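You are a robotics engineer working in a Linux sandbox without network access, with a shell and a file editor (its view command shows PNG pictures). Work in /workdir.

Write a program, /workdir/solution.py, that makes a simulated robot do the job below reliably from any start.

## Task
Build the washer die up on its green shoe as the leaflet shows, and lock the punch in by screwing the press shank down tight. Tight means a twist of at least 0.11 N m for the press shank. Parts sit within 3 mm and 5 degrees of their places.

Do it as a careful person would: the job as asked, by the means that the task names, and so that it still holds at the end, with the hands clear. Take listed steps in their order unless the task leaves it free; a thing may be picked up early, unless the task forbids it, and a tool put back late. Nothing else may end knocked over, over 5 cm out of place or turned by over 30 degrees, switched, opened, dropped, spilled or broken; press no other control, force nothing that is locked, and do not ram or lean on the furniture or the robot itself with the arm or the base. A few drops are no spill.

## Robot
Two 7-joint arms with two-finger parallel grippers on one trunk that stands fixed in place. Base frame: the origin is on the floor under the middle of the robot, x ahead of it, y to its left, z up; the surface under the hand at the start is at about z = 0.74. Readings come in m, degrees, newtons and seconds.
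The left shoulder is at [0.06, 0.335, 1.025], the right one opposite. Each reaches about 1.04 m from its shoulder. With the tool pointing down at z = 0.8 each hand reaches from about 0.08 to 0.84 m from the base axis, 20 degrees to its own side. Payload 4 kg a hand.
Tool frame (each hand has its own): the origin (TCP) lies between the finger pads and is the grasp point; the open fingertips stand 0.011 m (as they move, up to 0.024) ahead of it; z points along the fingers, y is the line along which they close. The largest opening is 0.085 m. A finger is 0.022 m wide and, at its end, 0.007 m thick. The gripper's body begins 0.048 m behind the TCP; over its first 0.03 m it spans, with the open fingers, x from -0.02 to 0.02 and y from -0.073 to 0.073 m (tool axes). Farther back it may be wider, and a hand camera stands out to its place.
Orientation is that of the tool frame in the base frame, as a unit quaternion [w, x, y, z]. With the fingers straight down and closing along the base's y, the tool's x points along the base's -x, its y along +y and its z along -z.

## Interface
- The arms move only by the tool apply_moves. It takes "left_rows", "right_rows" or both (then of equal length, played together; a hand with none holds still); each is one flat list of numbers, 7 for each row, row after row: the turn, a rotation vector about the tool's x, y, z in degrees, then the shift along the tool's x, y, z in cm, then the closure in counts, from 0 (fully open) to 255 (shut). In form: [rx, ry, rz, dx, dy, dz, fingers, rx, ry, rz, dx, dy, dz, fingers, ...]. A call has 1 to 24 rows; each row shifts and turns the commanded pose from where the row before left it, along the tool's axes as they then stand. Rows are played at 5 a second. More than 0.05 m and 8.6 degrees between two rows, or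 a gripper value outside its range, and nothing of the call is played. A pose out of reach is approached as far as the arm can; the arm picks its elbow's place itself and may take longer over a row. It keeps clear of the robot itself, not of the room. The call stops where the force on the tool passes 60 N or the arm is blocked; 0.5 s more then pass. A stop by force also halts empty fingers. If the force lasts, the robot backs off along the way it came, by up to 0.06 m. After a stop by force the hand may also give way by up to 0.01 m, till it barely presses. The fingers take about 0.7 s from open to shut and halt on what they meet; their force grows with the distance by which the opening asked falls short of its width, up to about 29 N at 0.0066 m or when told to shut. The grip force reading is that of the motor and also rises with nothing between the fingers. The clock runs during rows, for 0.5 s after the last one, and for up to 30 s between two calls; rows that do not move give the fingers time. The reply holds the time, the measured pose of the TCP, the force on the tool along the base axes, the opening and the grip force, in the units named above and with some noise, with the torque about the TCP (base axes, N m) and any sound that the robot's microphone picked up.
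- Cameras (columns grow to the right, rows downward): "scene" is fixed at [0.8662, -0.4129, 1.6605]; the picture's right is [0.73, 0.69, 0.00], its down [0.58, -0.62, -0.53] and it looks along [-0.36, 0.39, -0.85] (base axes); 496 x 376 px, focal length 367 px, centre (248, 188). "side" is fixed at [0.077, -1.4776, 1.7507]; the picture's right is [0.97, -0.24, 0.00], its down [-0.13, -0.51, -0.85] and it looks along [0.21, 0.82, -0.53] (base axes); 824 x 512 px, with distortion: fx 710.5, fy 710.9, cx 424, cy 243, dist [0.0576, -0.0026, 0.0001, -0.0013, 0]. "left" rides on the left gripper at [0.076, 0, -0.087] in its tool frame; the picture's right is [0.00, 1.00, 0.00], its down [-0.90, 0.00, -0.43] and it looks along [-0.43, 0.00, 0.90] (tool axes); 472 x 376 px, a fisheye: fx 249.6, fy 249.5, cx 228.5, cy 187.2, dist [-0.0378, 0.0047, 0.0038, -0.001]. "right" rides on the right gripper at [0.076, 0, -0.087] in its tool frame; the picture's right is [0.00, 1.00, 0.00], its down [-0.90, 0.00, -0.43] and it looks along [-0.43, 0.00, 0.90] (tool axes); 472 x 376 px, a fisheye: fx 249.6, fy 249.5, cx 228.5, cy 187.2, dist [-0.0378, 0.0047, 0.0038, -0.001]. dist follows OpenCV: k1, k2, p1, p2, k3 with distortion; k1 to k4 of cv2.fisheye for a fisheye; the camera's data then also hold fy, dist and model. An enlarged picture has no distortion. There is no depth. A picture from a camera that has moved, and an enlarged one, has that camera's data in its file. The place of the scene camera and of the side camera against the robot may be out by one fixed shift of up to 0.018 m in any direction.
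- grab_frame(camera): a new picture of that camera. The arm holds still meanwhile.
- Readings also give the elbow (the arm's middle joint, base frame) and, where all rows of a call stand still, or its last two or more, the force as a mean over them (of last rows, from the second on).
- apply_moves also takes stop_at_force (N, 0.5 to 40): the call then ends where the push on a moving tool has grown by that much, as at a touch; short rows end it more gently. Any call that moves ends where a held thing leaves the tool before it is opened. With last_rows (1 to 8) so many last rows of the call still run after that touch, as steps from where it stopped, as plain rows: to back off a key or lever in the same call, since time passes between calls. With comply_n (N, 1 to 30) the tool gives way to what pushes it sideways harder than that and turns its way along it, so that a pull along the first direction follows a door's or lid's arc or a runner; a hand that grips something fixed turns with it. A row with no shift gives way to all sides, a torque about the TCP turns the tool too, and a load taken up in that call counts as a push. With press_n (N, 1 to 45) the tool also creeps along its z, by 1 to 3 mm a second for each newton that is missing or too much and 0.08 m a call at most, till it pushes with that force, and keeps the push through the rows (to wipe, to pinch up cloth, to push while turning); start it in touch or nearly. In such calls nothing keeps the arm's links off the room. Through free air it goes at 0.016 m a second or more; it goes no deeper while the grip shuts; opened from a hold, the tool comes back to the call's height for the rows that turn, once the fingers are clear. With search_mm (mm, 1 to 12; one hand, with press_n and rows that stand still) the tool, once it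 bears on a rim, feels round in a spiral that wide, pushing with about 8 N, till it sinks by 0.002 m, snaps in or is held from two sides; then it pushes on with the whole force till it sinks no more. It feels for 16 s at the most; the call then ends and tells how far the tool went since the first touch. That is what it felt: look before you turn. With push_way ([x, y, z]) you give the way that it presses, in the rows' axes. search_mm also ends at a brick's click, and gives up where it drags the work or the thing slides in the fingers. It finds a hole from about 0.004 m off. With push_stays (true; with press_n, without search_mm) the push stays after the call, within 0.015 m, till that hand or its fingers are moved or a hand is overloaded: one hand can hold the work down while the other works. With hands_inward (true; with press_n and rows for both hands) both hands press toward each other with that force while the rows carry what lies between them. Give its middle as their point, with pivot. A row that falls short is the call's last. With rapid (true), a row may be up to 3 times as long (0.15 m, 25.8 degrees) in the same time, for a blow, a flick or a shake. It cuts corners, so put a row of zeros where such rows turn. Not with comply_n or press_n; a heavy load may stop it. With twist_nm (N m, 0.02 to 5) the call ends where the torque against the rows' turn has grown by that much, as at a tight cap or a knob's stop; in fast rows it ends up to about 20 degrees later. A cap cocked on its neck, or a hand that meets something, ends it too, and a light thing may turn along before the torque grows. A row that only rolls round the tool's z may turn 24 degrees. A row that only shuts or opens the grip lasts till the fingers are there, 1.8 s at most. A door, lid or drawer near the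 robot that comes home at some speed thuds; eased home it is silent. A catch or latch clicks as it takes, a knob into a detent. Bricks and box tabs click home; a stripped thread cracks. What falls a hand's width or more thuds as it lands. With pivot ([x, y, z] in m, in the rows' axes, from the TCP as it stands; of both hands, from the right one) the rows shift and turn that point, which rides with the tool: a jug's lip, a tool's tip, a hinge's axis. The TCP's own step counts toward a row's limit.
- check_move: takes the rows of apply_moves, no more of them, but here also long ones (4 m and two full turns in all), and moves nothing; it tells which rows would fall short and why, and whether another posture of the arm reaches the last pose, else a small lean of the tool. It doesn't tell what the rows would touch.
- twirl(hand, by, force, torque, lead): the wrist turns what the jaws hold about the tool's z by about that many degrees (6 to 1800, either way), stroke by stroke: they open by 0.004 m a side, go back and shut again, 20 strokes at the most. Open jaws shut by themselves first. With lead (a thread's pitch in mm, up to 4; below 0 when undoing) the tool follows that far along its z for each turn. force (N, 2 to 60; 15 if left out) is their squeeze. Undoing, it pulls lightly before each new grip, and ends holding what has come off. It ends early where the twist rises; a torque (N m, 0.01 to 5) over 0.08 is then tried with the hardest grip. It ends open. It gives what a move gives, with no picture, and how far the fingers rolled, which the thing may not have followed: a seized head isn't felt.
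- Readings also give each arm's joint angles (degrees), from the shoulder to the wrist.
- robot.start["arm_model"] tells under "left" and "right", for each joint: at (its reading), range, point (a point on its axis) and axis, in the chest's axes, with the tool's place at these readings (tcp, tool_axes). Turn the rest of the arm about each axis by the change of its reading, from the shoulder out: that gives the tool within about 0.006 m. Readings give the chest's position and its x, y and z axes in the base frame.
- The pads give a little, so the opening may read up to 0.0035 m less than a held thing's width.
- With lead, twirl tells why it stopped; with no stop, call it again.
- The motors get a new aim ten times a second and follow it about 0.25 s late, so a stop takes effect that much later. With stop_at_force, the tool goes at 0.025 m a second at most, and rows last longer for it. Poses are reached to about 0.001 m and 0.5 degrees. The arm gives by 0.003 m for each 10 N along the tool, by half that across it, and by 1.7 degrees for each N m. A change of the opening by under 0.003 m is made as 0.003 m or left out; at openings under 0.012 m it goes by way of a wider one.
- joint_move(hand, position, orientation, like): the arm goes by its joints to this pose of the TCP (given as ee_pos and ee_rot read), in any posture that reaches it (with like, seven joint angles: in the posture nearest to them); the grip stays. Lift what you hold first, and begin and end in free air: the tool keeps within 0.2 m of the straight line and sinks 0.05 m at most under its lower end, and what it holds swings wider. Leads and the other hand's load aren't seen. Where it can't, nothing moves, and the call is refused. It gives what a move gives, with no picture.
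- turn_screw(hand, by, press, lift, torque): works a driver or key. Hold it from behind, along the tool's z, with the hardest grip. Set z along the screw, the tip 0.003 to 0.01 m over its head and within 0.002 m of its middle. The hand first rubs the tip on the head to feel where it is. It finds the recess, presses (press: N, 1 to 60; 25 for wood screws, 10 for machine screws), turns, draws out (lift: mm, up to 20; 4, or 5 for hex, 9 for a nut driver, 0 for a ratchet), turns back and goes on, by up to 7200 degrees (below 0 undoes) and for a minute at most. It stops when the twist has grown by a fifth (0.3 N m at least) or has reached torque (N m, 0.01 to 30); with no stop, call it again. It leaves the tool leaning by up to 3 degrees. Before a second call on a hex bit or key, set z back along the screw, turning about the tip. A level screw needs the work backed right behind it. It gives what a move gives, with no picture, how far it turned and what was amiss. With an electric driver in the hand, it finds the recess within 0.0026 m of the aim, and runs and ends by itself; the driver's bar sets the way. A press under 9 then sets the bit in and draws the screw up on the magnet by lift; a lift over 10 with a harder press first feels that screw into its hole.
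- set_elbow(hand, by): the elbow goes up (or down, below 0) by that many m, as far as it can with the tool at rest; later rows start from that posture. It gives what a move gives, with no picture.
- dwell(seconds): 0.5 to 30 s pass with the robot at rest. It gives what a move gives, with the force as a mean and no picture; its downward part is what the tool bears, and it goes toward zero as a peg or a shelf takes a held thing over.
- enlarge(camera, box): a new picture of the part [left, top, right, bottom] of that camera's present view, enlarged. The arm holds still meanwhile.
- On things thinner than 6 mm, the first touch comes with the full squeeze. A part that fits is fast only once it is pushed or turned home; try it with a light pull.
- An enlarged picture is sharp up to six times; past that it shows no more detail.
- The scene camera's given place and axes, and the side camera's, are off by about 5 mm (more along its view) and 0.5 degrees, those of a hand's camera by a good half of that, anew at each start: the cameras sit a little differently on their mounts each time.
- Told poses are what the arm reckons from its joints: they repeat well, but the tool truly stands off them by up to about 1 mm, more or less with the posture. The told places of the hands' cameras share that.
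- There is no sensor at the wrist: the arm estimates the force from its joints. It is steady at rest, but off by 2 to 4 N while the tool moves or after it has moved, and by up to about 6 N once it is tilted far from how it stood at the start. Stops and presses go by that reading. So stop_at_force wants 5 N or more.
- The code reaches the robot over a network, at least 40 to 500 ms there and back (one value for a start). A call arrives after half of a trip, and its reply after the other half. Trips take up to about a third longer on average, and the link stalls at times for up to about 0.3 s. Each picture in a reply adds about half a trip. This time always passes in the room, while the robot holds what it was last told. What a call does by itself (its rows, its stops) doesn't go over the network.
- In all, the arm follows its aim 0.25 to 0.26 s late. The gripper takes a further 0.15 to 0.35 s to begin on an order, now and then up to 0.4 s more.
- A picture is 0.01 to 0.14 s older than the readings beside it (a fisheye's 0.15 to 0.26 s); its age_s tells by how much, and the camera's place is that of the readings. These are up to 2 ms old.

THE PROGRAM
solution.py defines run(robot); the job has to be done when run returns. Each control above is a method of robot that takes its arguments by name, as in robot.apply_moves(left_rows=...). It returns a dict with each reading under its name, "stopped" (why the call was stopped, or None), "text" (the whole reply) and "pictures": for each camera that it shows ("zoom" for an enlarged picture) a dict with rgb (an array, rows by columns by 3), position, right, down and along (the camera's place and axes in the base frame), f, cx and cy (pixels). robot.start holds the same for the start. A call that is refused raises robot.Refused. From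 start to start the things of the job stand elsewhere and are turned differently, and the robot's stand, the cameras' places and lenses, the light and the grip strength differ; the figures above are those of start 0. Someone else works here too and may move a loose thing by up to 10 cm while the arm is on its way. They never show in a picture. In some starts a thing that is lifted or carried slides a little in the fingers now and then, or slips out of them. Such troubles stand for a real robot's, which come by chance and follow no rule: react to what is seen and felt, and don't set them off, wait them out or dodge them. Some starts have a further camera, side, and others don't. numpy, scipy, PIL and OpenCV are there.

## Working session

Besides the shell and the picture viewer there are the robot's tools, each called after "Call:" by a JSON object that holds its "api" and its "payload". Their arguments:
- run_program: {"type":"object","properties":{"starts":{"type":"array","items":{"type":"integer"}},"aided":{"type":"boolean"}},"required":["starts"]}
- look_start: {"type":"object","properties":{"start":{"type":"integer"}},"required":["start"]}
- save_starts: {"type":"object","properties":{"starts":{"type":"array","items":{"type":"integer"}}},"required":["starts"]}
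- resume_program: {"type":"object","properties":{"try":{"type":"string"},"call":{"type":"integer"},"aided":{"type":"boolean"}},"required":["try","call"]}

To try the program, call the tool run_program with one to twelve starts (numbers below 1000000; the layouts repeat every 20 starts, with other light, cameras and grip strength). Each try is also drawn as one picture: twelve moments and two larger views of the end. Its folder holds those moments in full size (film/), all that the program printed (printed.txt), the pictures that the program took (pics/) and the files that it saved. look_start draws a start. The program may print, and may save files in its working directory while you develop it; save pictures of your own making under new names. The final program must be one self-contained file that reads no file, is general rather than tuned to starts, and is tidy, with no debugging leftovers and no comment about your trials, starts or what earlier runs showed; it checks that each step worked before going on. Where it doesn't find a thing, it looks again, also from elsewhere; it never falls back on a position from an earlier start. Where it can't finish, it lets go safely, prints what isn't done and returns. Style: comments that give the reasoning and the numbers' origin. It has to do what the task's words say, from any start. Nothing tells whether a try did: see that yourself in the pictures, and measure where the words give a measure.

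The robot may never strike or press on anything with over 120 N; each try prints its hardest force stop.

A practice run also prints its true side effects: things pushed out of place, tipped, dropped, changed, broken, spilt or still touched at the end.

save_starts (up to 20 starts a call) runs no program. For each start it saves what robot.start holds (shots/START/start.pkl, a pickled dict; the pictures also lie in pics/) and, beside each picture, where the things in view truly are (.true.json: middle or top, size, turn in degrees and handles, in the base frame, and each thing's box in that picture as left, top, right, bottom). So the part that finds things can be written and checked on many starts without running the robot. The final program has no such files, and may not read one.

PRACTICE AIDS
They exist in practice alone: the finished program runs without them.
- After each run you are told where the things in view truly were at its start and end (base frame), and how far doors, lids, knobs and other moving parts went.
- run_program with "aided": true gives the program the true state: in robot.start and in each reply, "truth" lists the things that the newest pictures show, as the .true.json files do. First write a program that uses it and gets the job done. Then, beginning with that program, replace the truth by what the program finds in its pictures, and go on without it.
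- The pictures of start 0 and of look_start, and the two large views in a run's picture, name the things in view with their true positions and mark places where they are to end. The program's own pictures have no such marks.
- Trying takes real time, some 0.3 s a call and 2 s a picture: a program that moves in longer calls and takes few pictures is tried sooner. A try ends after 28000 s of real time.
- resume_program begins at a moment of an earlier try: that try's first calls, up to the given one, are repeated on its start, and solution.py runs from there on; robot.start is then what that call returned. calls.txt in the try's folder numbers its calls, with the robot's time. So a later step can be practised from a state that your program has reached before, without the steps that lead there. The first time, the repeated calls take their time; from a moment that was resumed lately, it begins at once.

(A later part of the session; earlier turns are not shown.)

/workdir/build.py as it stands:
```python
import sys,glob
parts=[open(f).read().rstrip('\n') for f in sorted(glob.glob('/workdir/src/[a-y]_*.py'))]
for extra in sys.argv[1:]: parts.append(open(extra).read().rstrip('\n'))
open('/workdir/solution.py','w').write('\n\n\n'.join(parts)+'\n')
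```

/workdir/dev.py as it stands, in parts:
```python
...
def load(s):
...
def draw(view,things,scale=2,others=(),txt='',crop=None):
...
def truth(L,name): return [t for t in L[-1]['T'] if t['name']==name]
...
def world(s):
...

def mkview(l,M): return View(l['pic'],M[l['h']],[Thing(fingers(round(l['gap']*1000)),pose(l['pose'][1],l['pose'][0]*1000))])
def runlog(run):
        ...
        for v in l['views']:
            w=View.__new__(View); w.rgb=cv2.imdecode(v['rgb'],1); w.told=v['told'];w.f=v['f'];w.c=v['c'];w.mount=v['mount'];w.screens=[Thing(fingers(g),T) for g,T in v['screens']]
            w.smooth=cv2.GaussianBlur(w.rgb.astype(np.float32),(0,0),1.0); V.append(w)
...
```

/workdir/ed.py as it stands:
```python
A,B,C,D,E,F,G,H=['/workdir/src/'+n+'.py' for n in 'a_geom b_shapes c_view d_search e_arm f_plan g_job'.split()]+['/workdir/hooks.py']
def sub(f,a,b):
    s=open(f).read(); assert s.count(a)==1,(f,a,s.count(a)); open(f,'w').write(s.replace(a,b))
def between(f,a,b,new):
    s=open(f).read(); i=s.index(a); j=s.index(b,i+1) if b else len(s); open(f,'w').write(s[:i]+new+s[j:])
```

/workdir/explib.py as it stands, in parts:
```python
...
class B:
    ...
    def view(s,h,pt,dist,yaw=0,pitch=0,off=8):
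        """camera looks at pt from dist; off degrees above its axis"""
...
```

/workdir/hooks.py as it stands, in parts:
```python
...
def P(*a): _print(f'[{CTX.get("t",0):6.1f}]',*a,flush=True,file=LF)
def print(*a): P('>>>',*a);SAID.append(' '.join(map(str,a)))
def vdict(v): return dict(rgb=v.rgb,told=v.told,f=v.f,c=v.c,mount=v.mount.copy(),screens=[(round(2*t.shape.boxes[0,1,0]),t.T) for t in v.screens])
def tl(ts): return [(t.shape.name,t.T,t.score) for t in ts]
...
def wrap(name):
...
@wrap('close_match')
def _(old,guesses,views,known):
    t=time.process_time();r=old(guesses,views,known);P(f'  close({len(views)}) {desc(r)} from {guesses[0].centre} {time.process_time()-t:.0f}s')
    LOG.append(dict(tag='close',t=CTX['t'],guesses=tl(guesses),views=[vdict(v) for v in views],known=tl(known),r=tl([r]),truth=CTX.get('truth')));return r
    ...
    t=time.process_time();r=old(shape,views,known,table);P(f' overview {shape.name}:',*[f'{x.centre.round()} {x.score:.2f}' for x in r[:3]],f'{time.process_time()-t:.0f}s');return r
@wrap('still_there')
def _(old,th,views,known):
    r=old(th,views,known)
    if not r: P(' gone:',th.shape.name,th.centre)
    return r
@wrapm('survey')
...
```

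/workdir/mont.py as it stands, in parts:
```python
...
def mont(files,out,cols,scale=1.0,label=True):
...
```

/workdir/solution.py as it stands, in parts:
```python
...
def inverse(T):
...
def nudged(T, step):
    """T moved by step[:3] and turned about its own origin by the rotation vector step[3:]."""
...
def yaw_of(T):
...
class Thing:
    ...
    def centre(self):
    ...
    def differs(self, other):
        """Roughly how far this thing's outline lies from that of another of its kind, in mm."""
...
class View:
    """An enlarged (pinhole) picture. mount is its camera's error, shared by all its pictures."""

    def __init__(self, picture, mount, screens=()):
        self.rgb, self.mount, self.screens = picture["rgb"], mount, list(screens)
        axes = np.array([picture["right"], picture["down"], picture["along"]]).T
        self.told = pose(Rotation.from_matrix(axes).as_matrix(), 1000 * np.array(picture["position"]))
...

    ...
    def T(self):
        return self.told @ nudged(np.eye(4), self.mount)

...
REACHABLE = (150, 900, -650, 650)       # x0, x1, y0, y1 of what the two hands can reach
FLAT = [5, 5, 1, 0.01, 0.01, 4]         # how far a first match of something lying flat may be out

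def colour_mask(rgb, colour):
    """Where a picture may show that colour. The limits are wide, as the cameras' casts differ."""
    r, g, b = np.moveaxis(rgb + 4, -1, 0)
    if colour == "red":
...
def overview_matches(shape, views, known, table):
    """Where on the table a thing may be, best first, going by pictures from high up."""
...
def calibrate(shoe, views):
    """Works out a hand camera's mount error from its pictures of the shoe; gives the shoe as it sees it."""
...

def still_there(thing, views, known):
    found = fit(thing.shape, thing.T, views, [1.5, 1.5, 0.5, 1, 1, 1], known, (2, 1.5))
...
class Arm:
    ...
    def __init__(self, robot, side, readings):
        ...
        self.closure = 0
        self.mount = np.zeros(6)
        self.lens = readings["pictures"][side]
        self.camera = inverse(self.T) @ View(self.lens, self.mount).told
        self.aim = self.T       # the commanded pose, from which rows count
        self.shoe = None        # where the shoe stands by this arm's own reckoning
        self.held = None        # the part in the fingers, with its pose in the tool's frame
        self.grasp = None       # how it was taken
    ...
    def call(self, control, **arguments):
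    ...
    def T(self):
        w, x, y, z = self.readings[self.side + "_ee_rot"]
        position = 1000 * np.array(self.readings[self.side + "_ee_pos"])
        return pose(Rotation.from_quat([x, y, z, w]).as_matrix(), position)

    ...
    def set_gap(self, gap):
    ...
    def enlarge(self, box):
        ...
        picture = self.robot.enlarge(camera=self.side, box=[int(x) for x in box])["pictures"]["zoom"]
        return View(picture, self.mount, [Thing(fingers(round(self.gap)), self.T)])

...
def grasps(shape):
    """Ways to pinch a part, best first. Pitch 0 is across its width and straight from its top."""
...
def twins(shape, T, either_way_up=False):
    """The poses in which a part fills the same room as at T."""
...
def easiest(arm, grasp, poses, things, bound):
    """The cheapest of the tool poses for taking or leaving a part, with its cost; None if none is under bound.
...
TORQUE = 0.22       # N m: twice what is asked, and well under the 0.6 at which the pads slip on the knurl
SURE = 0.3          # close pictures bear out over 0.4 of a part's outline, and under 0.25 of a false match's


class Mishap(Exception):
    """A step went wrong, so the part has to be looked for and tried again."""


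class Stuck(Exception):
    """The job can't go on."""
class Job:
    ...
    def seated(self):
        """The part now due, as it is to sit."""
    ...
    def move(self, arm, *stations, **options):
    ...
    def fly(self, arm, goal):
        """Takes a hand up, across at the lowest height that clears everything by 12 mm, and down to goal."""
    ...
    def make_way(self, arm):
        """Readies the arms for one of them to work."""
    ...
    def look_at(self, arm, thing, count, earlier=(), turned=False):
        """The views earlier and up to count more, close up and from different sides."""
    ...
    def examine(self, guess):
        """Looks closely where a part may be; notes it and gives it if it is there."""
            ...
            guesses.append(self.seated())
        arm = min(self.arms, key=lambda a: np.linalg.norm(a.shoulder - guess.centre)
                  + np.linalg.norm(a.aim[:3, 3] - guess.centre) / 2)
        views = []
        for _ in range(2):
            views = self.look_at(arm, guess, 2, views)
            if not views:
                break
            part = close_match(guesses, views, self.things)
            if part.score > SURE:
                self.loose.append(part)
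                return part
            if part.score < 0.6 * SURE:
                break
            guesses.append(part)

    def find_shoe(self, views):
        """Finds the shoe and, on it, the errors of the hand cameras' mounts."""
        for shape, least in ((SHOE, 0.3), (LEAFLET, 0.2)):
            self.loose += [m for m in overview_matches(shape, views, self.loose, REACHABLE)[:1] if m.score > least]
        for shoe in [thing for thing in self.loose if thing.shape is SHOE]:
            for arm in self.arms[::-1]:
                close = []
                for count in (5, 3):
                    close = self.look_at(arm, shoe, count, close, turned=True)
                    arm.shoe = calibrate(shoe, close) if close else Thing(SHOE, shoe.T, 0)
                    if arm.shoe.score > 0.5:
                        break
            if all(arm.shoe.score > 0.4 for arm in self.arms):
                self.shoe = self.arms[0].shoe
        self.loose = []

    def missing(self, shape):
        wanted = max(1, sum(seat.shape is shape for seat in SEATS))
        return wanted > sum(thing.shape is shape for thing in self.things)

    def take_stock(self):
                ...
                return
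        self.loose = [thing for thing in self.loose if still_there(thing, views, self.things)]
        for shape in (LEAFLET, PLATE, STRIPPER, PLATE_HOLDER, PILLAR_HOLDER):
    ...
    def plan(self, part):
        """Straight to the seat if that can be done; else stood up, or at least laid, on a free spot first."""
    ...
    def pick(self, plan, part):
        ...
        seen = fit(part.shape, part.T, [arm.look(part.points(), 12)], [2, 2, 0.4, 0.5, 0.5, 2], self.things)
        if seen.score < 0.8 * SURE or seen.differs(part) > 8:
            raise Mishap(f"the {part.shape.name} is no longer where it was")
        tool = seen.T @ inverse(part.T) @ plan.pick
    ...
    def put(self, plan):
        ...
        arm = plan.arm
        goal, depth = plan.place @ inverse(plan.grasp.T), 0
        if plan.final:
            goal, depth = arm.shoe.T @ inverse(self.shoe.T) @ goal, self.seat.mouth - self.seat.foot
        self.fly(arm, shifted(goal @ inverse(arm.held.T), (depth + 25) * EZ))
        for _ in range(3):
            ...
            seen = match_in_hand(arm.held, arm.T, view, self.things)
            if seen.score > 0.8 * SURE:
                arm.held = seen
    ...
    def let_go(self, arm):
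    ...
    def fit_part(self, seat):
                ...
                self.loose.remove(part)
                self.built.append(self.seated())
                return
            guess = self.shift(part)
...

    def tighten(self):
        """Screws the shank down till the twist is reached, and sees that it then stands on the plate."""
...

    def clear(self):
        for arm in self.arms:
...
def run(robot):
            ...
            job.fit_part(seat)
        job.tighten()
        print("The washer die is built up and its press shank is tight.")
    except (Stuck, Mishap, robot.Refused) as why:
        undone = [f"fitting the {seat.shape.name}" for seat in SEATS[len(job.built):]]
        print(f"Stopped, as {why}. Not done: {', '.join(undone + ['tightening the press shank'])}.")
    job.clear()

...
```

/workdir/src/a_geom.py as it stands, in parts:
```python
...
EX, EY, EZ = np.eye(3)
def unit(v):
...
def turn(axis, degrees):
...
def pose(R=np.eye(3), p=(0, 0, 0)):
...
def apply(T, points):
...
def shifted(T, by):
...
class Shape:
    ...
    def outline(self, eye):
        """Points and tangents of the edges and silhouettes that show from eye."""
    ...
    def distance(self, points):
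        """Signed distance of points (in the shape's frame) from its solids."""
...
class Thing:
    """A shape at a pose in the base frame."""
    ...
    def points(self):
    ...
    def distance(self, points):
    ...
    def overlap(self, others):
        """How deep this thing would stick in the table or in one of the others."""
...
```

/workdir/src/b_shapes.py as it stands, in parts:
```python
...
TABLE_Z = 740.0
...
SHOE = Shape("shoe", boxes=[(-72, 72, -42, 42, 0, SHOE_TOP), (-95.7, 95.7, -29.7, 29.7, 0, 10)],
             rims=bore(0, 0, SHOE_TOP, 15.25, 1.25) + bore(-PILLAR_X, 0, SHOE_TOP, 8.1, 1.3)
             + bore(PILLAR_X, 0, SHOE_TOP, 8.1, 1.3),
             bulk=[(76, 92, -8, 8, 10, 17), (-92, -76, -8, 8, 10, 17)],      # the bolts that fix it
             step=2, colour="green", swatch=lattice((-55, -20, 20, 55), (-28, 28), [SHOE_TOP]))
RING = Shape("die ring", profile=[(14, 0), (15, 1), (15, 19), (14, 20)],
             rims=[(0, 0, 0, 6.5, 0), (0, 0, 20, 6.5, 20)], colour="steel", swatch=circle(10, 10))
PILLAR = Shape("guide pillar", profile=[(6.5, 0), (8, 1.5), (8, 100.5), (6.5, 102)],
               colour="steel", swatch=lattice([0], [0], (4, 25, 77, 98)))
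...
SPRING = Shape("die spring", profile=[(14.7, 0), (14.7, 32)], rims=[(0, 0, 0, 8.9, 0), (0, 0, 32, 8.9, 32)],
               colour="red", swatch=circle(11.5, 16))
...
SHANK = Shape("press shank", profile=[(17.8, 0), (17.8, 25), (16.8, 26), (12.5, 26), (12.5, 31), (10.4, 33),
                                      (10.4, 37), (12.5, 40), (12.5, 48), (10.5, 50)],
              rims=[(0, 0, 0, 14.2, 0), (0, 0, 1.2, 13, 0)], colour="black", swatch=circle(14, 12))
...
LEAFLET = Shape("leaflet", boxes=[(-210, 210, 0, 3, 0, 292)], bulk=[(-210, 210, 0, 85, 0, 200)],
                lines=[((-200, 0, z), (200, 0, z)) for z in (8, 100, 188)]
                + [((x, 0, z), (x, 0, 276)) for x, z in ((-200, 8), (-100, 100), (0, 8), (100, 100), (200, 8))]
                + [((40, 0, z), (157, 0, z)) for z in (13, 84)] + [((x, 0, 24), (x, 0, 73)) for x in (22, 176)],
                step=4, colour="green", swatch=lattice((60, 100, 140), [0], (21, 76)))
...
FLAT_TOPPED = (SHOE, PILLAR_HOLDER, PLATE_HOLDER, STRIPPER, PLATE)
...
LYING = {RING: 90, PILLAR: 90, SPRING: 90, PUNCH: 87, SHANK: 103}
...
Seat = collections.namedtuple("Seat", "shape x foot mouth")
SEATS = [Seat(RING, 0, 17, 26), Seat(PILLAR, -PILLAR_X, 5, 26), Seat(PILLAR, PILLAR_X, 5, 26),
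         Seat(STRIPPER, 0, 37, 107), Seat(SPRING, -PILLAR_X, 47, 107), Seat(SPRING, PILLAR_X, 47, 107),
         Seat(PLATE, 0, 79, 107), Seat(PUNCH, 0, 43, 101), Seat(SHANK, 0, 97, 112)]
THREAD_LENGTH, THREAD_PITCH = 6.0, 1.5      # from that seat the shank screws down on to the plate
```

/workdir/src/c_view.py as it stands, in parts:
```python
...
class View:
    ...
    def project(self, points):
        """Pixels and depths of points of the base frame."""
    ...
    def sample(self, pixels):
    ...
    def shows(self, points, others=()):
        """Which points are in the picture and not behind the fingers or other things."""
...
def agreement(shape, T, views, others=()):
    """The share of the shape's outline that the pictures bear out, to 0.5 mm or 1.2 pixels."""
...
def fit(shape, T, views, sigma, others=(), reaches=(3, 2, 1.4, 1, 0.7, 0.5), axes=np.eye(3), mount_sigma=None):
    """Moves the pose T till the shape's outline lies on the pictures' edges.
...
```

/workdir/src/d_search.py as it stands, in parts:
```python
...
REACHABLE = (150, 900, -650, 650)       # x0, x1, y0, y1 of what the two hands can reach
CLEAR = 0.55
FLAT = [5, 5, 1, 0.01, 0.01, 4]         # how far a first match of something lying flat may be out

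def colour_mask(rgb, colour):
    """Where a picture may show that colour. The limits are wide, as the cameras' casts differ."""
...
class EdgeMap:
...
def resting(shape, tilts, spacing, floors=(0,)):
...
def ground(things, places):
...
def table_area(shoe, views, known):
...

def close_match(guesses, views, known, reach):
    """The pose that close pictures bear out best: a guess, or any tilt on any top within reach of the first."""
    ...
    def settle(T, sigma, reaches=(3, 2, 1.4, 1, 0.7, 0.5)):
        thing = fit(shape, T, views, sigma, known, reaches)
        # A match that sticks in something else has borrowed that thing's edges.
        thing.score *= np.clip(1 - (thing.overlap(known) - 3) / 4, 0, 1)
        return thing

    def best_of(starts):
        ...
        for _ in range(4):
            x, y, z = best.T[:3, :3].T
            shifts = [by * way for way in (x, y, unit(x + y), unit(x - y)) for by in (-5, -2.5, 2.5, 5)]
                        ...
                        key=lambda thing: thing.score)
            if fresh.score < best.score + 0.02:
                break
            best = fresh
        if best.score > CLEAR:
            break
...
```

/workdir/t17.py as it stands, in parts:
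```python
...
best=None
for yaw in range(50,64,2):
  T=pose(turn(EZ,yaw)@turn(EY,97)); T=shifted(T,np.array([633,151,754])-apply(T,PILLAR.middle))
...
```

View /workdir/v/a.png

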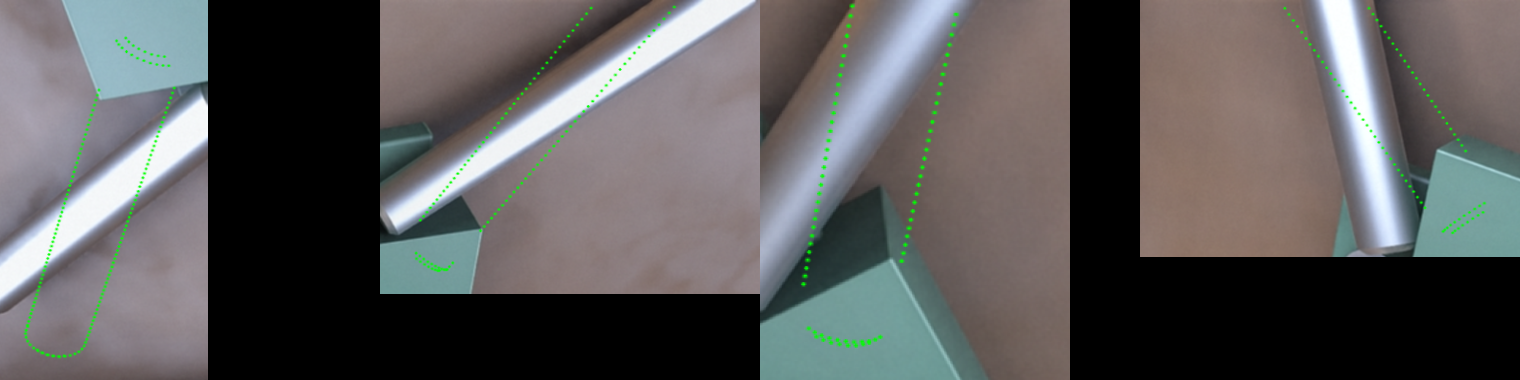

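```bash
cd /workdir; sed -i 's/range(50,64,2)/(32,34,36)/; /^print(\[t/d' t17.py; python3 t17.py | sed 's/np.float64//g'
```

```text
32 [633.15 150.99 754.16] 0.2243316957384893 [(0.17), (0.23), (0.15), (0.21)]
34 [633.06 150.98 753.81] 0.1963751049525394 [(0.16), (0.17), (0.13), (0.23)]
36 [632.95 150.95 753.8 ] 0.17078568885155043 [(0.13), (0.12), (0.1), (0.25)]
```

View /workdir/v/a.png

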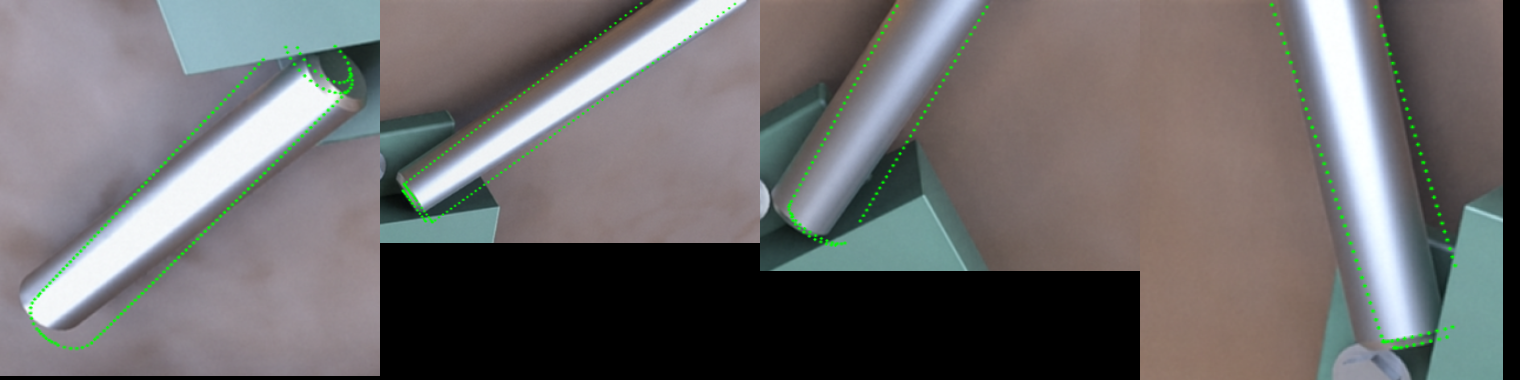

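```bash
cd /workdir; python3 - <<'EOF'
from ed import *
between(D,'            x, y, z = best.T','            if fresh.score','''            fresh = max([settle(T, [2, 2, 2, 3, 3, 3], (1.4, 1, 0.6)) for T in neighbours(best)], key=lambda t: t.score)
''')
sub(D,'def close_match','''def neighbours(thing):
    """Poses a few mm from a thing's: shifted across, shifted along, and swung about either end."""
    shape, across = thing.shape, [EX, EY, unit(EX + EY), unit(EX - EY)]
    moves = [pose(p=by * way) for way in across for by in (-5, -2.5, 2.5, 5)]
    moves += [pose(p=by * EZ) for by in (-15, -9, -4, 4, 9, 15)]
    moves += [pose(turn(way, by * 140 / shape.radius), end * EZ) @ pose(p=-end * EZ)
              for way in across for by in (-1, 1) for end in (0, shape.height)]
    return [thing.T @ move for move in moves]


def close_match''')
EOF
cat > t17.py <<'EOF'
from dev import *
L=runlog('019_start1')
for t in (360,367):
  l=[l for l in L if l['tag']=='close' and round(l['t'])==t][0]
  g=l['guesses']
  for k in range(2):
    t0=time.process_time();r=close_match(g,l['views'],l['known'],25);g=[r]
    print(r.centre,r.axis,r.score,[round(float(agreement(PILLAR,r.T,[v],l['known'])),2) for v in l['views']],time.process_time()-t0)
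EOF
export OMP_NUM_THREADS=1; python3 t17.py & python3 t18.py false 019_start2 ; wait
```

```text
019_start2 128 die spring | e ring 0.43 pillar 0.20  punch 0.17  shank 0.22
019_start2 165 guide pillar | e ring 0.22 spring 0.03  punch 0.29  shank 0.00
[622.45 139.89 771.9 ] [ 0.89  0.44 -0.11] 0.30658588354486577 [0.3, 0.27] 8.198924048999999
[631.39 149.9  753.66] [ 0.89  0.44 -0.1 ] 0.41499719294034393 [0.5, 0.27] 9.455472858999999
[633.12 150.93 753.56] [-0.89 -0.44  0.11] 0.5035663457862525 [0.43, 0.33, 0.53, 0.54] 17.826430636
[632.91 150.94 752.96] [-0.89 -0.44  0.13] 0.5362288016861566 [0.47, 0.36, 0.57, 0.54] 13.138771284999997
019_start2 215 die ring | pillar 0.47 spring 0.22  punch 0.37  shank 0.13
019_start2 251 die ring | pillar 0.55 spring 0.47  punch 0.33  shank 0.21
019_start2 299 guide pillar | e ring 0.13 spring 0.03  punch 0.26  shank 0.00
019_start2 340 guide pillar | e ring 0.23 spring 0.02  punch 0.26  shank 0.00
019_start2 389 stripper plate | e ring 0.12 pillar 0.29 spring 0.10  punch 0.14  shank 0.09
019_start2 430 die spring | e ring 0.13 pillar 0.52*  punch 0.28  shank 0.00
019_start2 473 die spring | e ring 0.36 pillar 0.52*  punch 0.27  shank 0.00
019_start2 510 punch plate | e ring 0.27 pillar 0.22 spring 0.09  punch 0.26  shank 0.23
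019_start2 555 piercing punch | e ring 0.13 pillar 0.31 spring 0.23  shank 0.21
019_start2 592 press shank | e ring 0.36 pillar 0.28 spring 0.25  punch 0.25
019_start2 632 press shank | e ring 0.26 pillar 0.47 spring 0.27  punch 0.21
019_start2 914 press shank | e ring 0.23 pillar 0.37 spring 0.23  punch 0.24
```

```bash
cd /workdir; cat > t17.py <<'EOF'
from dev import *
L=runlog('019_start2')
ims=[]
for t,S in ((128,RING),(215,PILLAR),(251,PILLAR),(251,SPRING),(632,PILLAR),(473,RING)):
  l=[l for l in L if l['tag']=='close' and round(l['t'])==t][0];old=l['r'][0]
  T=shifted(resting(S,[0],999)[0],old.centre*[1,1,0]); r=close_match([Thing(S,T)],l['views'],l['known'],25)
  print(t,r.centre,r.axis,r.score,[len(v.outline(S,r.T,l['known'])[0]) for v in l['views']])
  ims+=[cv2.resize(draw(v,[r],1,l['known'],f'{t} {r.score:.2f}'),(300,300)) for v in l['views']]
mont(ims,'v/a.png',4,1,False)
EOF
OMP_NUM_THREADS=1 python3 t17.py
```

```text
128 [434.15 199.08 749.38] [ 0.01 -0.    1.  ] 0.4343583839385813 [203, 203]
215 [585.09  40.53 782.08] [-0.66  0.15  0.74] 0.4735167930643053 [199, 130]
251 [568.96 -81.09 815.98] [-0.12  0.51  0.85] 0.5471630618567629 [195, 116]
251 [576.23 -99.22 760.38] [-0.03 -0.    1.  ] 0.46743103935022223 [115, 115]
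632 [ 650.33 -496.49  790.01] [-0.26  0.45  0.85] 0.46504709860640137 [198, 144]
473 [579.94 -31.65 776.63] [-0.01 -0.98  0.19] 0.35583501192027256 [218, 87]
```

View /workdir/v/a.png

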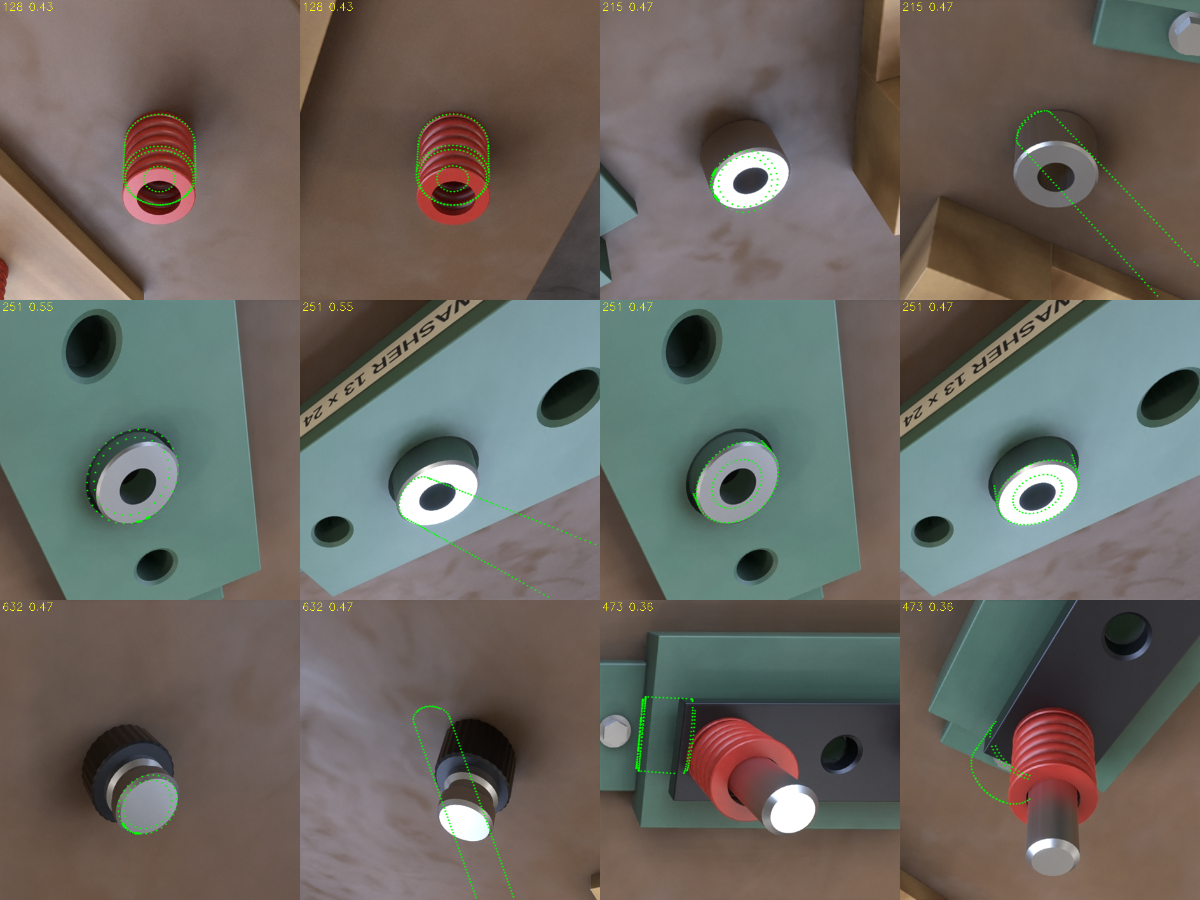

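```bash
cd /workdir; python3 - <<'EOF'
from ed import *
sub(D,'''        thing = fit(shape, T, views, sigma, known, reaches)
        # A match that sticks in something else has borrowed that thing's edges.
        thing.score *= np.clip(1 - (thing.overlap(known) - 3) / 4, 0, 1)
        return thing
''','''        thing = fit(shape, T, views, sigma, known, reaches)
        return Thing(shape, thing.T, credit(thing, views, known))
''')
sub(D,'def neighbours(thing):','''def credit(thing, views, known):
    """How well close pictures bear a match out, from 0 to 1.

    A false match often suits one picture, so two at least have to agree. It may also have
    the wrong colour, or stick in something else whose edges it has borrowed.
    """
    shape, swatch = thing.shape, apply(thing.T, thing.shape.swatch)
    marks = [agreement(shape, thing.T, [view], known) for view in views if view.shows(thing.points(), known).sum() > 60]
    marks += [0.2] * (2 - len(marks))
    colours = np.vstack([view.sample(view.project(swatch)[0])[view.shows(swatch, known)] for view in views])
    coloured = colour_mask(colours, shape.colour).mean() if len(colours) else 1
    return np.prod(marks) ** (1 / len(marks)) * min(1, coloured / 0.4) * np.clip((7 - thing.overlap(known)) / 4, 0, 1)


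def neighbours(thing):''')
EOF
cat > t19.py <<'EOF'
from dev import *
import collections
R=collections.defaultdict(list)
for run in sys.argv[1:]:
  for l in runlog(run):
    if l['tag']!='close': continue
    r=l['r'][0]
    c=[t for t in l['truth'] if t['name']==r.shape.name]
    if c and min(np.linalg.norm(np.array(t['centre'])*1000-r.centre) for t in c)<2.5: R[r.shape.name].append((round(credit(r,l['views'],l['known']),2),run,round(l['t'])))
for k,v in R.items(): v.sort(); print(k,len(v),[(float(a),b,c) for a,b,c in v[:3]],'median',v[len(v)//2][0])
EOF
export OMP_NUM_THREADS=1; python3 t19.py 018 019_start1 019_start2 019_start3 019_start4; (python3 t18.py false 019_start2 > v/o1.txt & python3 t18.py hard 019_start1 019_start3 > v/o2.txt; wait); cut -c11- v/o1.txt; cut -c11- v/o2.txt
```

```text
die spring 21 [(0.39, '018', 151), (0.52, '018', 628), (0.6, '019_start3', 159)] median 0.68
piercing punch 10 [(0.58, '018', 176), (0.59, '018', 816), (0.6, '019_start2', 150)] median 0.61
guide pillar 17 [(0.57, '019_start2', 165), (0.58, '018', 193), (0.58, '019_start4', 421)] median 0.64
press shank 25 [(0.3, '019_start4', 1023), (0.33, '019_start2', 914), (0.36, '019_start3', 236)] median 0.62
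die ring 12 [(0.47, '019_start3', 254), (0.54, '019_start3', 302), (0.59, '018', 274)] median 0.65
stripper plate 5 [(0.5, '019_start4', 480), (0.54, '019_start3', 418), (0.57, '018', 491)] median 0.57
punch plate 4 [(0.52, '018', 769), (0.53, '019_start4', 636), (0.54, '019_start2', 510)] median 0.54
 128 die spring | e ring 0.21 pillar 0.14  punch 0.15  shank 0.18
 165 guide pillar | e ring 0.20 spring 0.04  punch 0.27  shank 0.00
 215 die ring | pillar 0.28 spring 0.00  punch 0.29  shank 0.12
 251 die ring | pillar 0.35 spring 0.42  punch 0.22  shank 0.20
 299 guide pillar | e ring 0.09 spring 0.03  punch 0.24  shank 0.00
 340 guide pillar | e ring 0.16 spring 0.02  punch 0.23  shank 0.00
 389 stripper plate | e ring 0.20 pillar 0.27 spring 0.20  punch 0.11  shank 0.09
 430 die spring | e ring 0.11 pillar 0.47*  punch 0.31  shank 0.00
 473 die spring | e ring 0.14 pillar 0.48*  punch 0.22  shank 0.00
 510 punch plate | e ring 0.20 pillar 0.20 spring 0.20  punch 0.22  shank 0.13
 555 piercing punch | e ring 0.20 pillar 0.38 spring 0.20  shank 0.16
 592 press shank | e ring 0.38 pillar 0.26 spring 0.00  punch 0.22
 632 press shank | e ring 0.22 pillar 0.22 spring 0.00  punch 0.19
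 914 press shank | e ring 0.20 pillar 0.22 spring 0.20  punch 0.20
 360 guide pillar 2 old 0.27 err 22.6/5.0 new 0.29 err 23.6/0.6 ov -3.8 10s
 367 guide pillar 4 old 0.27 err 22.6/4.0 new 0.20 err 22.6/3.0 ov 1.7 13s
 430 guide pillar 2 old 0.34 err 146.0/6.5 new 0.34 err 145.9/51.7 ov 3.0 7s
 462 guide pillar 2 old 0.56 err 145.9/6.9 new 0.26 err 152.6/35.1 ov -2.5 8s
 492 guide pillar 2 old 0.55 err 146.3/6.3 new 0.24 err 145.1/0.1 ov 0.6 9s
 521 guide pillar 2 old 0.55 err 145.7/6.6 new 0.20 err 152.0/9.7 ov -1.1 9s
 552 guide pillar 2 old 0.47 err 145.9/6.9 new 0.26 err 148.0/6.3 ov -4.6 9s
 579 guide pillar 2 old 0.38 err 146.9/6.9 new 0.29 err 169.4/6.6 ov 2.8 9s
 608 guide pillar 2 old 0.38 err 146.8/6.9 new 0.27 err 153.5/6.8 ov 3.4 9s
 637 guide pillar 2 old 0.39 err 147.4/7.0 new 0.28 err 152.8/6.6 ov 2.4 8s
 666 guide pillar 2 old 0.38 err 147.5/6.9 new 0.29 err 169.8/6.9 ov 2.4 8s
 694 guide pillar 2 old 0.58 err 156.7/5.5 new 0.22 err 151.5/6.9 ov 3.8 8s
 703 piercing punch 2 old 0.18 err 49.5/20.5 new 0.11 err 49.6/20.5 ov -2.6 6s
 716 piercing punch 4 old 0.11 err 48.7/20.5 new 0.06 err 47.3/0.4 ov 0.5 11s
 790 piercing punch 2 old 0.28 err 7.0/6.1 new 0.28 err 9.1/8.6 ov -2.4 7s
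 801 piercing punch 4 old 0.24 err 5.1/0.5 new 0.44 err 0.8/0.8 ov 0.1 15s
 818 piercing punch 2 old 0.20 err 389.6/2.4 new 0.13 err 365.2/0.8 ov -1.5 9s
 829 piercing punch 4 old 0.14 err 389.2/3.1 new 0.06 err 377.9/0.8 ov -4.8 17s
 854 piercing punch 2 old 0.34 err 7.0/1.9 new 0.44 err 0.9/0.7 ov -0.4 8s
 876 piercing punch 2 old 0.32 err 4.0/2.4 new 0.43 err 1.2/1.2 ov 0.9 8s
 906 piercing punch 2 old 0.31 err 3.8/0.8 new 0.40 err 0.7/0.7 ov 0.7 8s
 1000 piercing punch 2 old 0.46 err 4.5/7.9 new 0.57 err 1.2/0.8 ov 0.7 4s
```

```bash
cd /workdir; python3 - <<'EOF'
from ed import *
sub(C,'''    """An enlarged (pinhole) picture. mount is its camera's error, shared by all its pictures."""

    def __init__(self, picture, mount, screens=()):
        self.rgb, self.mount, self.screens = picture["rgb"], mount, list(screens)
''','''    """An enlarged (pinhole) picture. screens are the fingers, which hide part of it.

    mount and offset are the errors of its camera and of its arm; all of an arm's pictures share them.
    """

    def __init__(self, picture, mount, offset, screens=()):
        self.rgb, self.mount, self.offset, self.screens = picture["rgb"], mount, offset, list(screens)
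''')
sub(C,"return self.told @ nudged(np.eye(4), self.mount)","return shifted(self.told, self.offset) @ nudged(np.eye(4), self.mount)")
sub(E,'''        self.mount = np.zeros(6)
''','''        self.mount = np.zeros(6)    # how the camera sits off its told place
        self.offset = np.zeros(3)   # how the hand stands off its told place, as seen at the shoe
''')
sub(E,"View(self.lens, self.mount).told","View(self.lens, self.mount, self.offset).told")
sub(E,"        self.shoe = None        # where the shoe stands by this arm's own reckoning\n","")
sub(E,'''_ee_pos"])
        return''','''_ee_pos"]) + self.offset
        return''')
sub(E,"View(picture, self.mount, [","View(picture, self.mount, self.offset, [")
between(D,'def still_there',None,'''def found_again(thing, views, known):
    """The thing as a new survey shows it, or None if it has gone. Small parts are better known from close up."""
    small = thing.shape in LYING
    sigma, reaches = ([1.5, 1.5, 0.5, 1, 1, 1], (2, 1.5)) if small else (FLAT, (6, 4, 3, 2))
    found = fit(thing.shape, thing.T, views, sigma, known, reaches)
    if found.score > 0.25 and not (small and found.differs(thing) > 6):
        return thing if small else found
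''')
sub(D,'''CLEAR = 0.55
''','')
sub(D,"if best.score > CLEAR:","if best.score > SURE + 0.05:")
sub(D,'''

def colour_mask''','''
# The share of an outline that close pictures bear out: some 0.6 for a part, 0.4 for bright steel lying down.
# False matches get up to 0.4 from two pictures and 0.25 from four.
SURE, LIKELY, DOUBTFUL = 0.45, 0.32, 0.18


def colour_mask''')
between(G,'SURE = 0.3','\n\n\nclass Mishap','')
sub(G,"knurl\n\n\n\nclass","knurl\n\n\nclass")
between(G,'        arm = min(self.arms, key=lambda a: np.linalg.norm(a.shoulder','    def missing','''        arm = min(self.arms, key=lambda a: np.linalg.norm(a.shoulder - guess.centre)
                  + np.linalg.norm(a.aim[:3, 3] - guess.centre) / 2)
        views = []
        for enough in (SURE, LIKELY, LIKELY):
            views = self.look_at(arm, guesses[0], 2, views[-2:])
            part = close_match(guesses, views, self.things, 25) if views else Thing(guess.shape, guess.T, 0)
            if part.score > enough:
                self.loose.append(part)
                return part
            if part.score < DOUBTFUL:
                return None
            guesses.insert(0, part)

    def find_shoe(self, views):
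        """Finds the shoe and, on it, the errors of the arms and of their cameras' mounts."""
        for shape, least in ((SHOE, 0.3), (LEAFLET, 0.2)):
            self.loose += [m for m in overview_matches(shape, views, self.loose, REACHABLE)[:1] if m.score > least]
        seen = {}
        for shoe, arm in itertools.product([thing for thing in self.loose if thing.shape is SHOE], self.arms[::-1]):
            close = []
            for count in (5, 3):
                close = self.look_at(arm, shoe, count, close, turned=True)
                seen[arm] = calibrate(shoe, close) if close else Thing(SHOE, shoe.T, 0)
                if seen[arm].score > 0.5:
                    break
        self.loose = []
        if seen and all(shoe.score > 0.4 for shoe in seen.values()):
            # The arms differ by up to 2 mm on where it stands. From here on both reckon from the mean.
            x, y, _ = np.mean([shoe.T[:3, 3] for shoe in seen.values()], 0)
            self.shoe = Thing(SHOE, pose(turn(EZ, yaw_of(sum(shoe.T for shoe in seen.values()))), [x, y, TABLE_Z]))
            for arm, shoe in seen.items():
                arm.offset += self.shoe.T[:3, 3] - shoe.T[:3, 3]
                arm.aim = shifted(arm.aim, arm.offset)

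''')
sub(G,"self.loose = [thing for thing in self.loose if still_there(thing, views, self.things)]","""self.loose = [found_again(thing, views, [other for other in self.things if other is not thing])
                      for thing in self.loose]
        self.loose = [thing for thing in self.loose if thing]""")
sub(G,'''        if seen.score < 0.8 * SURE or seen.differs(part) > 8:
''','''        if seen.score < 0.8 * LIKELY or seen.differs(part) > 8:
            arm.barred.append(plan.pick)
''')
sub(G,"if seen.score > 0.8 * SURE:","if seen.score > 0.8 * LIKELY:")
sub(G,'''        goal, depth = plan.place @ inverse(plan.grasp.T), 0
        if plan.final:
            goal, depth = arm.shoe.T @ inverse(self.shoe.T) @ goal, self.seat.mouth - self.seat.foot
''','''        goal, depth = plan.place @ inverse(plan.grasp.T), plan.final * (self.seat.mouth - self.seat.foot)
''')
sub(G,'''                self.built.append(self.seated())
''','''                # The seat is known better than the part, but the shank may be anywhere on its thread.
                self.built.append(part if part.shape is SHANK else self.seated())
''')
between(G,'    def tighten(self):','    def clear(self):','''    def screw_down(self):
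        """One go at turning the shank; tells whether the twist was reached with the shank down on the plate."""
        grasp, shank = next(grasp for grasp in grasps(SHANK) if grasp.fits), self.built[-1]
        poses = twins(SHANK, pose(p=shank.centre - SHANK.middle)) @ grasp.T
        ways = [(arm, easiest(arm, grasp, poses, self.things, np.inf)) for arm in self.arms]
        if not any(way for _, way in ways):
            raise Stuck("no hand gets to the press shank")
        arm, (tool, _) = min(ways, key=lambda way: way[1][1] if way[1] else np.inf)
        self.make_way(arm)
        arm.grasp = grasp
        arm.set_gap(grasp.gap)
        try:
            self.fly(arm, shifted(tool, 45 * EZ))
            self.move(arm, tool, stride=4, stop_at_force=8)
            # The thread takes four turns, and up to one more to find its start.
            why = arm.call("twirl", hand=arm.side, by=1800, force=20, torque=TORQUE, lead=THREAD_PITCH)["stopped"]
        except Mishap as mishap:
            print(f"Trying again: {mishap}.")
            arm.barred.append(tool)
            why = None
        arm.aim = arm.T
        self.let_go(arm)
        # A cocked thread gives the twist as well, so the shank has to be seen to be down.
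        self.examine(self.built.pop())
        self.fit_part(self.seat)
        return "torque" in (why or "") and self.seated().centre[2] - self.built[-1].centre[2] > THREAD_LENGTH - 2

''')
sub(G,'''        job.tighten()
''','''        if not any(job.screw_down() for _ in range(5)):
            raise Stuck("the press shank could not be screwed down tight")
''')
sub(G,'''        undone = [f"fitting the {seat.shape.name}" for seat in SEATS[len(job.built):]]
        print(f"Stopped, as {why}. Not done: {', '.join(undone + ['tightening the press shank'])}.")
''','''        unfitted = ", ".join(seat.shape.name for seat in SEATS[len(job.built):]) or "none"
        print(f"Stopped, as {why}. Parts not fitted: {unfitted}. The press shank is not known to be tight.")
''')
sub(B,'Seat(SHANK, 0, 97, 112)','Seat(SHANK, 0, 97, 112)')
sub(H,"def vdict(v): return dict(rgb=v.rgb,told=v.told,","def vdict(v): return dict(rgb=v.rgb,told=shifted(v.told,v.offset),")
sub(H,"def _(old,guesses,views,known):\n    t=time.process_time();r=old(guesses,views,known)","def _(old,guesses,views,known,reach):\n    t=time.process_time();r=old(guesses,views,known,reach)")
sub(H,"@wrap('still_there')","@wrap('found_again')")
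sub(H,"    if not r: P(' gone:',th.shape.name,th.centre)","    if not r: P(' gone:',th.shape.name,th.centre)\n    elif r.differs(th)>3+th.shape.step*2: P(' moved:',th.shape.name,th.centre,r.centre)")
sub('dev.py',"w.mount=v['mount'];","w.mount=v['mount'];w.offset=np.zeros(3);")
sub('dev.py',"return View(l['pic'],M[l['h']],[","return View(l['pic'],M[l['h']],np.zeros(3),[")
EOF
grep -n "Seat(" src/b_shapes.py; cat t15.py; python3 build.py hooks.py; python3 -c "import ast;ast.parse(open('/workdir/solution.py').read())"
```

```text
64:SEATS = [Seat(RING, 0, 17, 26), Seat(PILLAR, -PILLAR_X, 5, 26), Seat(PILLAR, PILLAR_X, 5, 26),
65:         Seat(STRIPPER, 0, 37, 107), Seat(SPRING, -PILLAR_X, 47, 107), Seat(SPRING, PILLAR_X, 47, 107),
66:         Seat(PLATE, 0, 79, 107), Seat(PUNCH, 0, 43, 101), Seat(SHANK, 0, 97, 112)]
from dev import *
# offline planning on recorded worlds with true part poses
st=pickle.load(open('shots/0/start.pkl','rb'))
class R: start=st
def true_thing(S,t,V,K):
    c=np.array(t['centre'])*1000
    if t['tilt'] in(0,180): Rm=turn(EY,t['tilt'])
    else:
        rests=[pose(T[:3,:3],T[:3,3]*[1,1,0]+[0,0,c[2]-(T[:3,:3]@S.middle)[2]]) for T in resting(S,[t['tilt']],3)]
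        hs=search(S,rests,around(c,2),V,2,K,keep=8,apart=5);Rm=max((fit(S,h.T,V,[2,2,1,2,2,4],K) for h in hs),key=lambda f:f.score).T[:3,:3]
    return Thing(S,pose(Rm,c-Rm@S.middle))
for s in map(int,sys.argv[1:]):
    L,K=world(s);V=[l['v'] for l in L if l['tag']=='survey']
    J=Job(R);J.shoe=K[0];J.loose=K[1:];J.table=table_area(K[0],V,K)
    for S in LYING: J.loose+=[true_thing(S,t,V,K) for t in truth(L,S.name)]
    for a in J.arms: a.can_reach=lambda *x:True
    J.make_way=lambda a:None
    out=f'{s}:'
    for seat in SEATS:
        J.seat=seat;part=J.find();J.loose.remove(part)
        for k in range(4):
            t=time.time()
            try: p=J.plan(part)
            except Mishap: out+=f' {part.shape.name} NONE';break
            a=p.arm;g=p.grasp;dt=time.time()-t
            cl=lambda T:min(height(hand_points(g.width),T),clearances(hand_points(g.width,g.gap),[T],J.things,20).min())
            if not p.final or g.pitch or dt>3 or cl(p.pick)<4 or g.cost>2.5 or (a.side=='left')!=(p.pick[1,3]>0) and abs(p.pick[1,3])>150: out+=f'\n   {part.shape.name} {a.side} final={p.final} pitch {g.pitch} w{g.width}/{g.gap} c{g.cost:.1f} lean {angle(p.pick[:3,2],-EZ):.0f}/{angle(p.place[:3,2],-EZ):.0f} room {cl(p.pick):.1f}/{cl(p.place):.1f} {np.array(a.posture(p.pick)).round()} {np.array(a.posture(p.place)).round()} to {p.place[:2,3].round()} {dt:.0f}s'
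            if p.final: break
            part=Thing(part.shape,p.place@inverse(g.T))
        J.built.append(J.seated())
    print(out,flush=True)
```

```bash
cd /workdir; cat > t20.py <<'EOF'
from dev import *
# offline: can the planner get hold of parts that fell and rolled against things?
st=pickle.load(open('shots/0/start.pkl','rb'))
class R: start=st
exec(open('t15.py').read().split('class R: start=st')[1].split('for s in map')[0])
rng=np.random.default_rng(int(sys.argv[1]));CASES=[]
for s in map(int,sys.argv[2:]):
    L,K=world(s);V=[l['v'] for l in L if l['tag']=='survey']
    J=Job(R);J.shoe=K[0];J.loose=K[1:];J.table=table_area(K[0],V,K)
    for S in LYING: J.loose+=[true_thing(S,t,V,K) for t in truth(L,S.name)]
    for a in J.arms: a.can_reach=lambda *x:True
    J.make_way=lambda a:None
    for seat in SEATS:
        J.seat=seat;part=J.find();J.loose.remove(part);S=seat.shape
        for rep in range(200):
            t=rng.random();p=t*part.centre+(1-t)*J.seated().centre+rng.normal(0,35,3);p[2]=0
            tilt=0 if S not in LYING or (S in(RING,SPRING,SHANK) and rng.random()<.35) else LYING[S]
            fl=ground([k for k in J.things if k.shape in FLAT_TOPPED],p[None]+[0,0,740])[0]
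            T=shifted(pose(turn(EZ,rng.random()*360))@resting(S,[tilt],999,[fl])[0],p);f=Thing(S,T)
            if f.overlap(J.things)>0.3: continue
            if tilt and fl==0:
                d=unit(np.cross(f.axis,EZ))*rng.choice([-1,1])
                for k in range(int(rng.exponential(70))):
                    g=Thing(S,shifted(f.T,d))
                    if g.overlap(J.things)>0.1: break
                    f=g
            break
        part=f;res='';t0=time.process_time()
        for k in range(4):
            try: p=J.plan(part)
            except Mishap: res+='NONE';break
            res+='F' if p.final else 'a'
            if p.final: break
            part=Thing(S,p.place@inverse(p.grasp.T))
        near=min(J.things,key=lambda k:k.distance(f.points()).min())
        print(s,S.name,tilt,f.centre.round(),'floor',round(fl),near.shape.name,round(near.distance(f.points()).min(),1),res,'%.0fs'%(time.process_time()-t0),flush=True)
        if not res.endswith('F'): CASES.append((s,S.name,f.T,[(k.shape.name,k.T) for k in J.things],J.table,SEATS.index(seat)));pickle.dump(CASES,open(f'v/cases{sys.argv[1]}.pkl','wb'))
        J.built.append(J.seated())
EOF
export OMP_NUM_THREADS=1; nohup python3 t20.py 1 17 20 21 22 23 24 25 26 27 28 29 30 31 32 33 34 35 36 38 39 > v/fallen1.txt 2>&1 &
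sleep 45; cat v/fallen1.txt
```

```text
17 die ring 90 [546. 395. 769.] floor 14 pillar holder 0.0 aF 4s
17 guide pillar 90 [701. 272. 748.] floor 0 pillar holder 7.9 aF 1s
17 guide pillar 90 [641. 283. 788.] floor 40 pillar holder -0.0 aF 1s
17 stripper plate 0 [441. -14. 745.] floor 0 plate holder 3.4 NONE 0s
17 die spring 90 [539.  35. 781.] floor 26 shoe 0.3 aF 8s
17 die spring 0 [615.  77. 782.] floor 26 shoe -0.0 F 1s
17 punch plate 0 [ 489. -127.  774.] floor 23 plate holder 0.0 F 0s
17 piercing punch 87 [732. -32. 748.] floor 0 press shank 84.5 aF 2s
17 press shank 103 [ 679. -131.  757.] floor 0 plate holder 33.3 aF 2s
20 die ring 90 [527.  59. 755.] floor 0 shoe 0.1 aF 3s
20 guide pillar 90 [573.  94. 748.] floor 0 die spring 27.1 aF 1s
20 guide pillar 90 [602.  86. 748.] floor 0 die spring 1.3 aF 1s
20 stripper plate 0 [ 426. -154.  759.] floor 14 plate holder 0.0 NONE 1s
20 die spring 90 [ 606. -108.  755.] floor 0 shoe 17.8 aaF 2s
20 die spring 90 [623. 104. 755.] floor 0 pillar holder 10.3 aaF 3s
20 punch plate 0 [ 551. -229.  795.] floor 44 plate holder -0.0 F 0s
20 piercing punch 87 [ 654. -235.  748.] floor 0 plate holder 24.1 aF 1s
```

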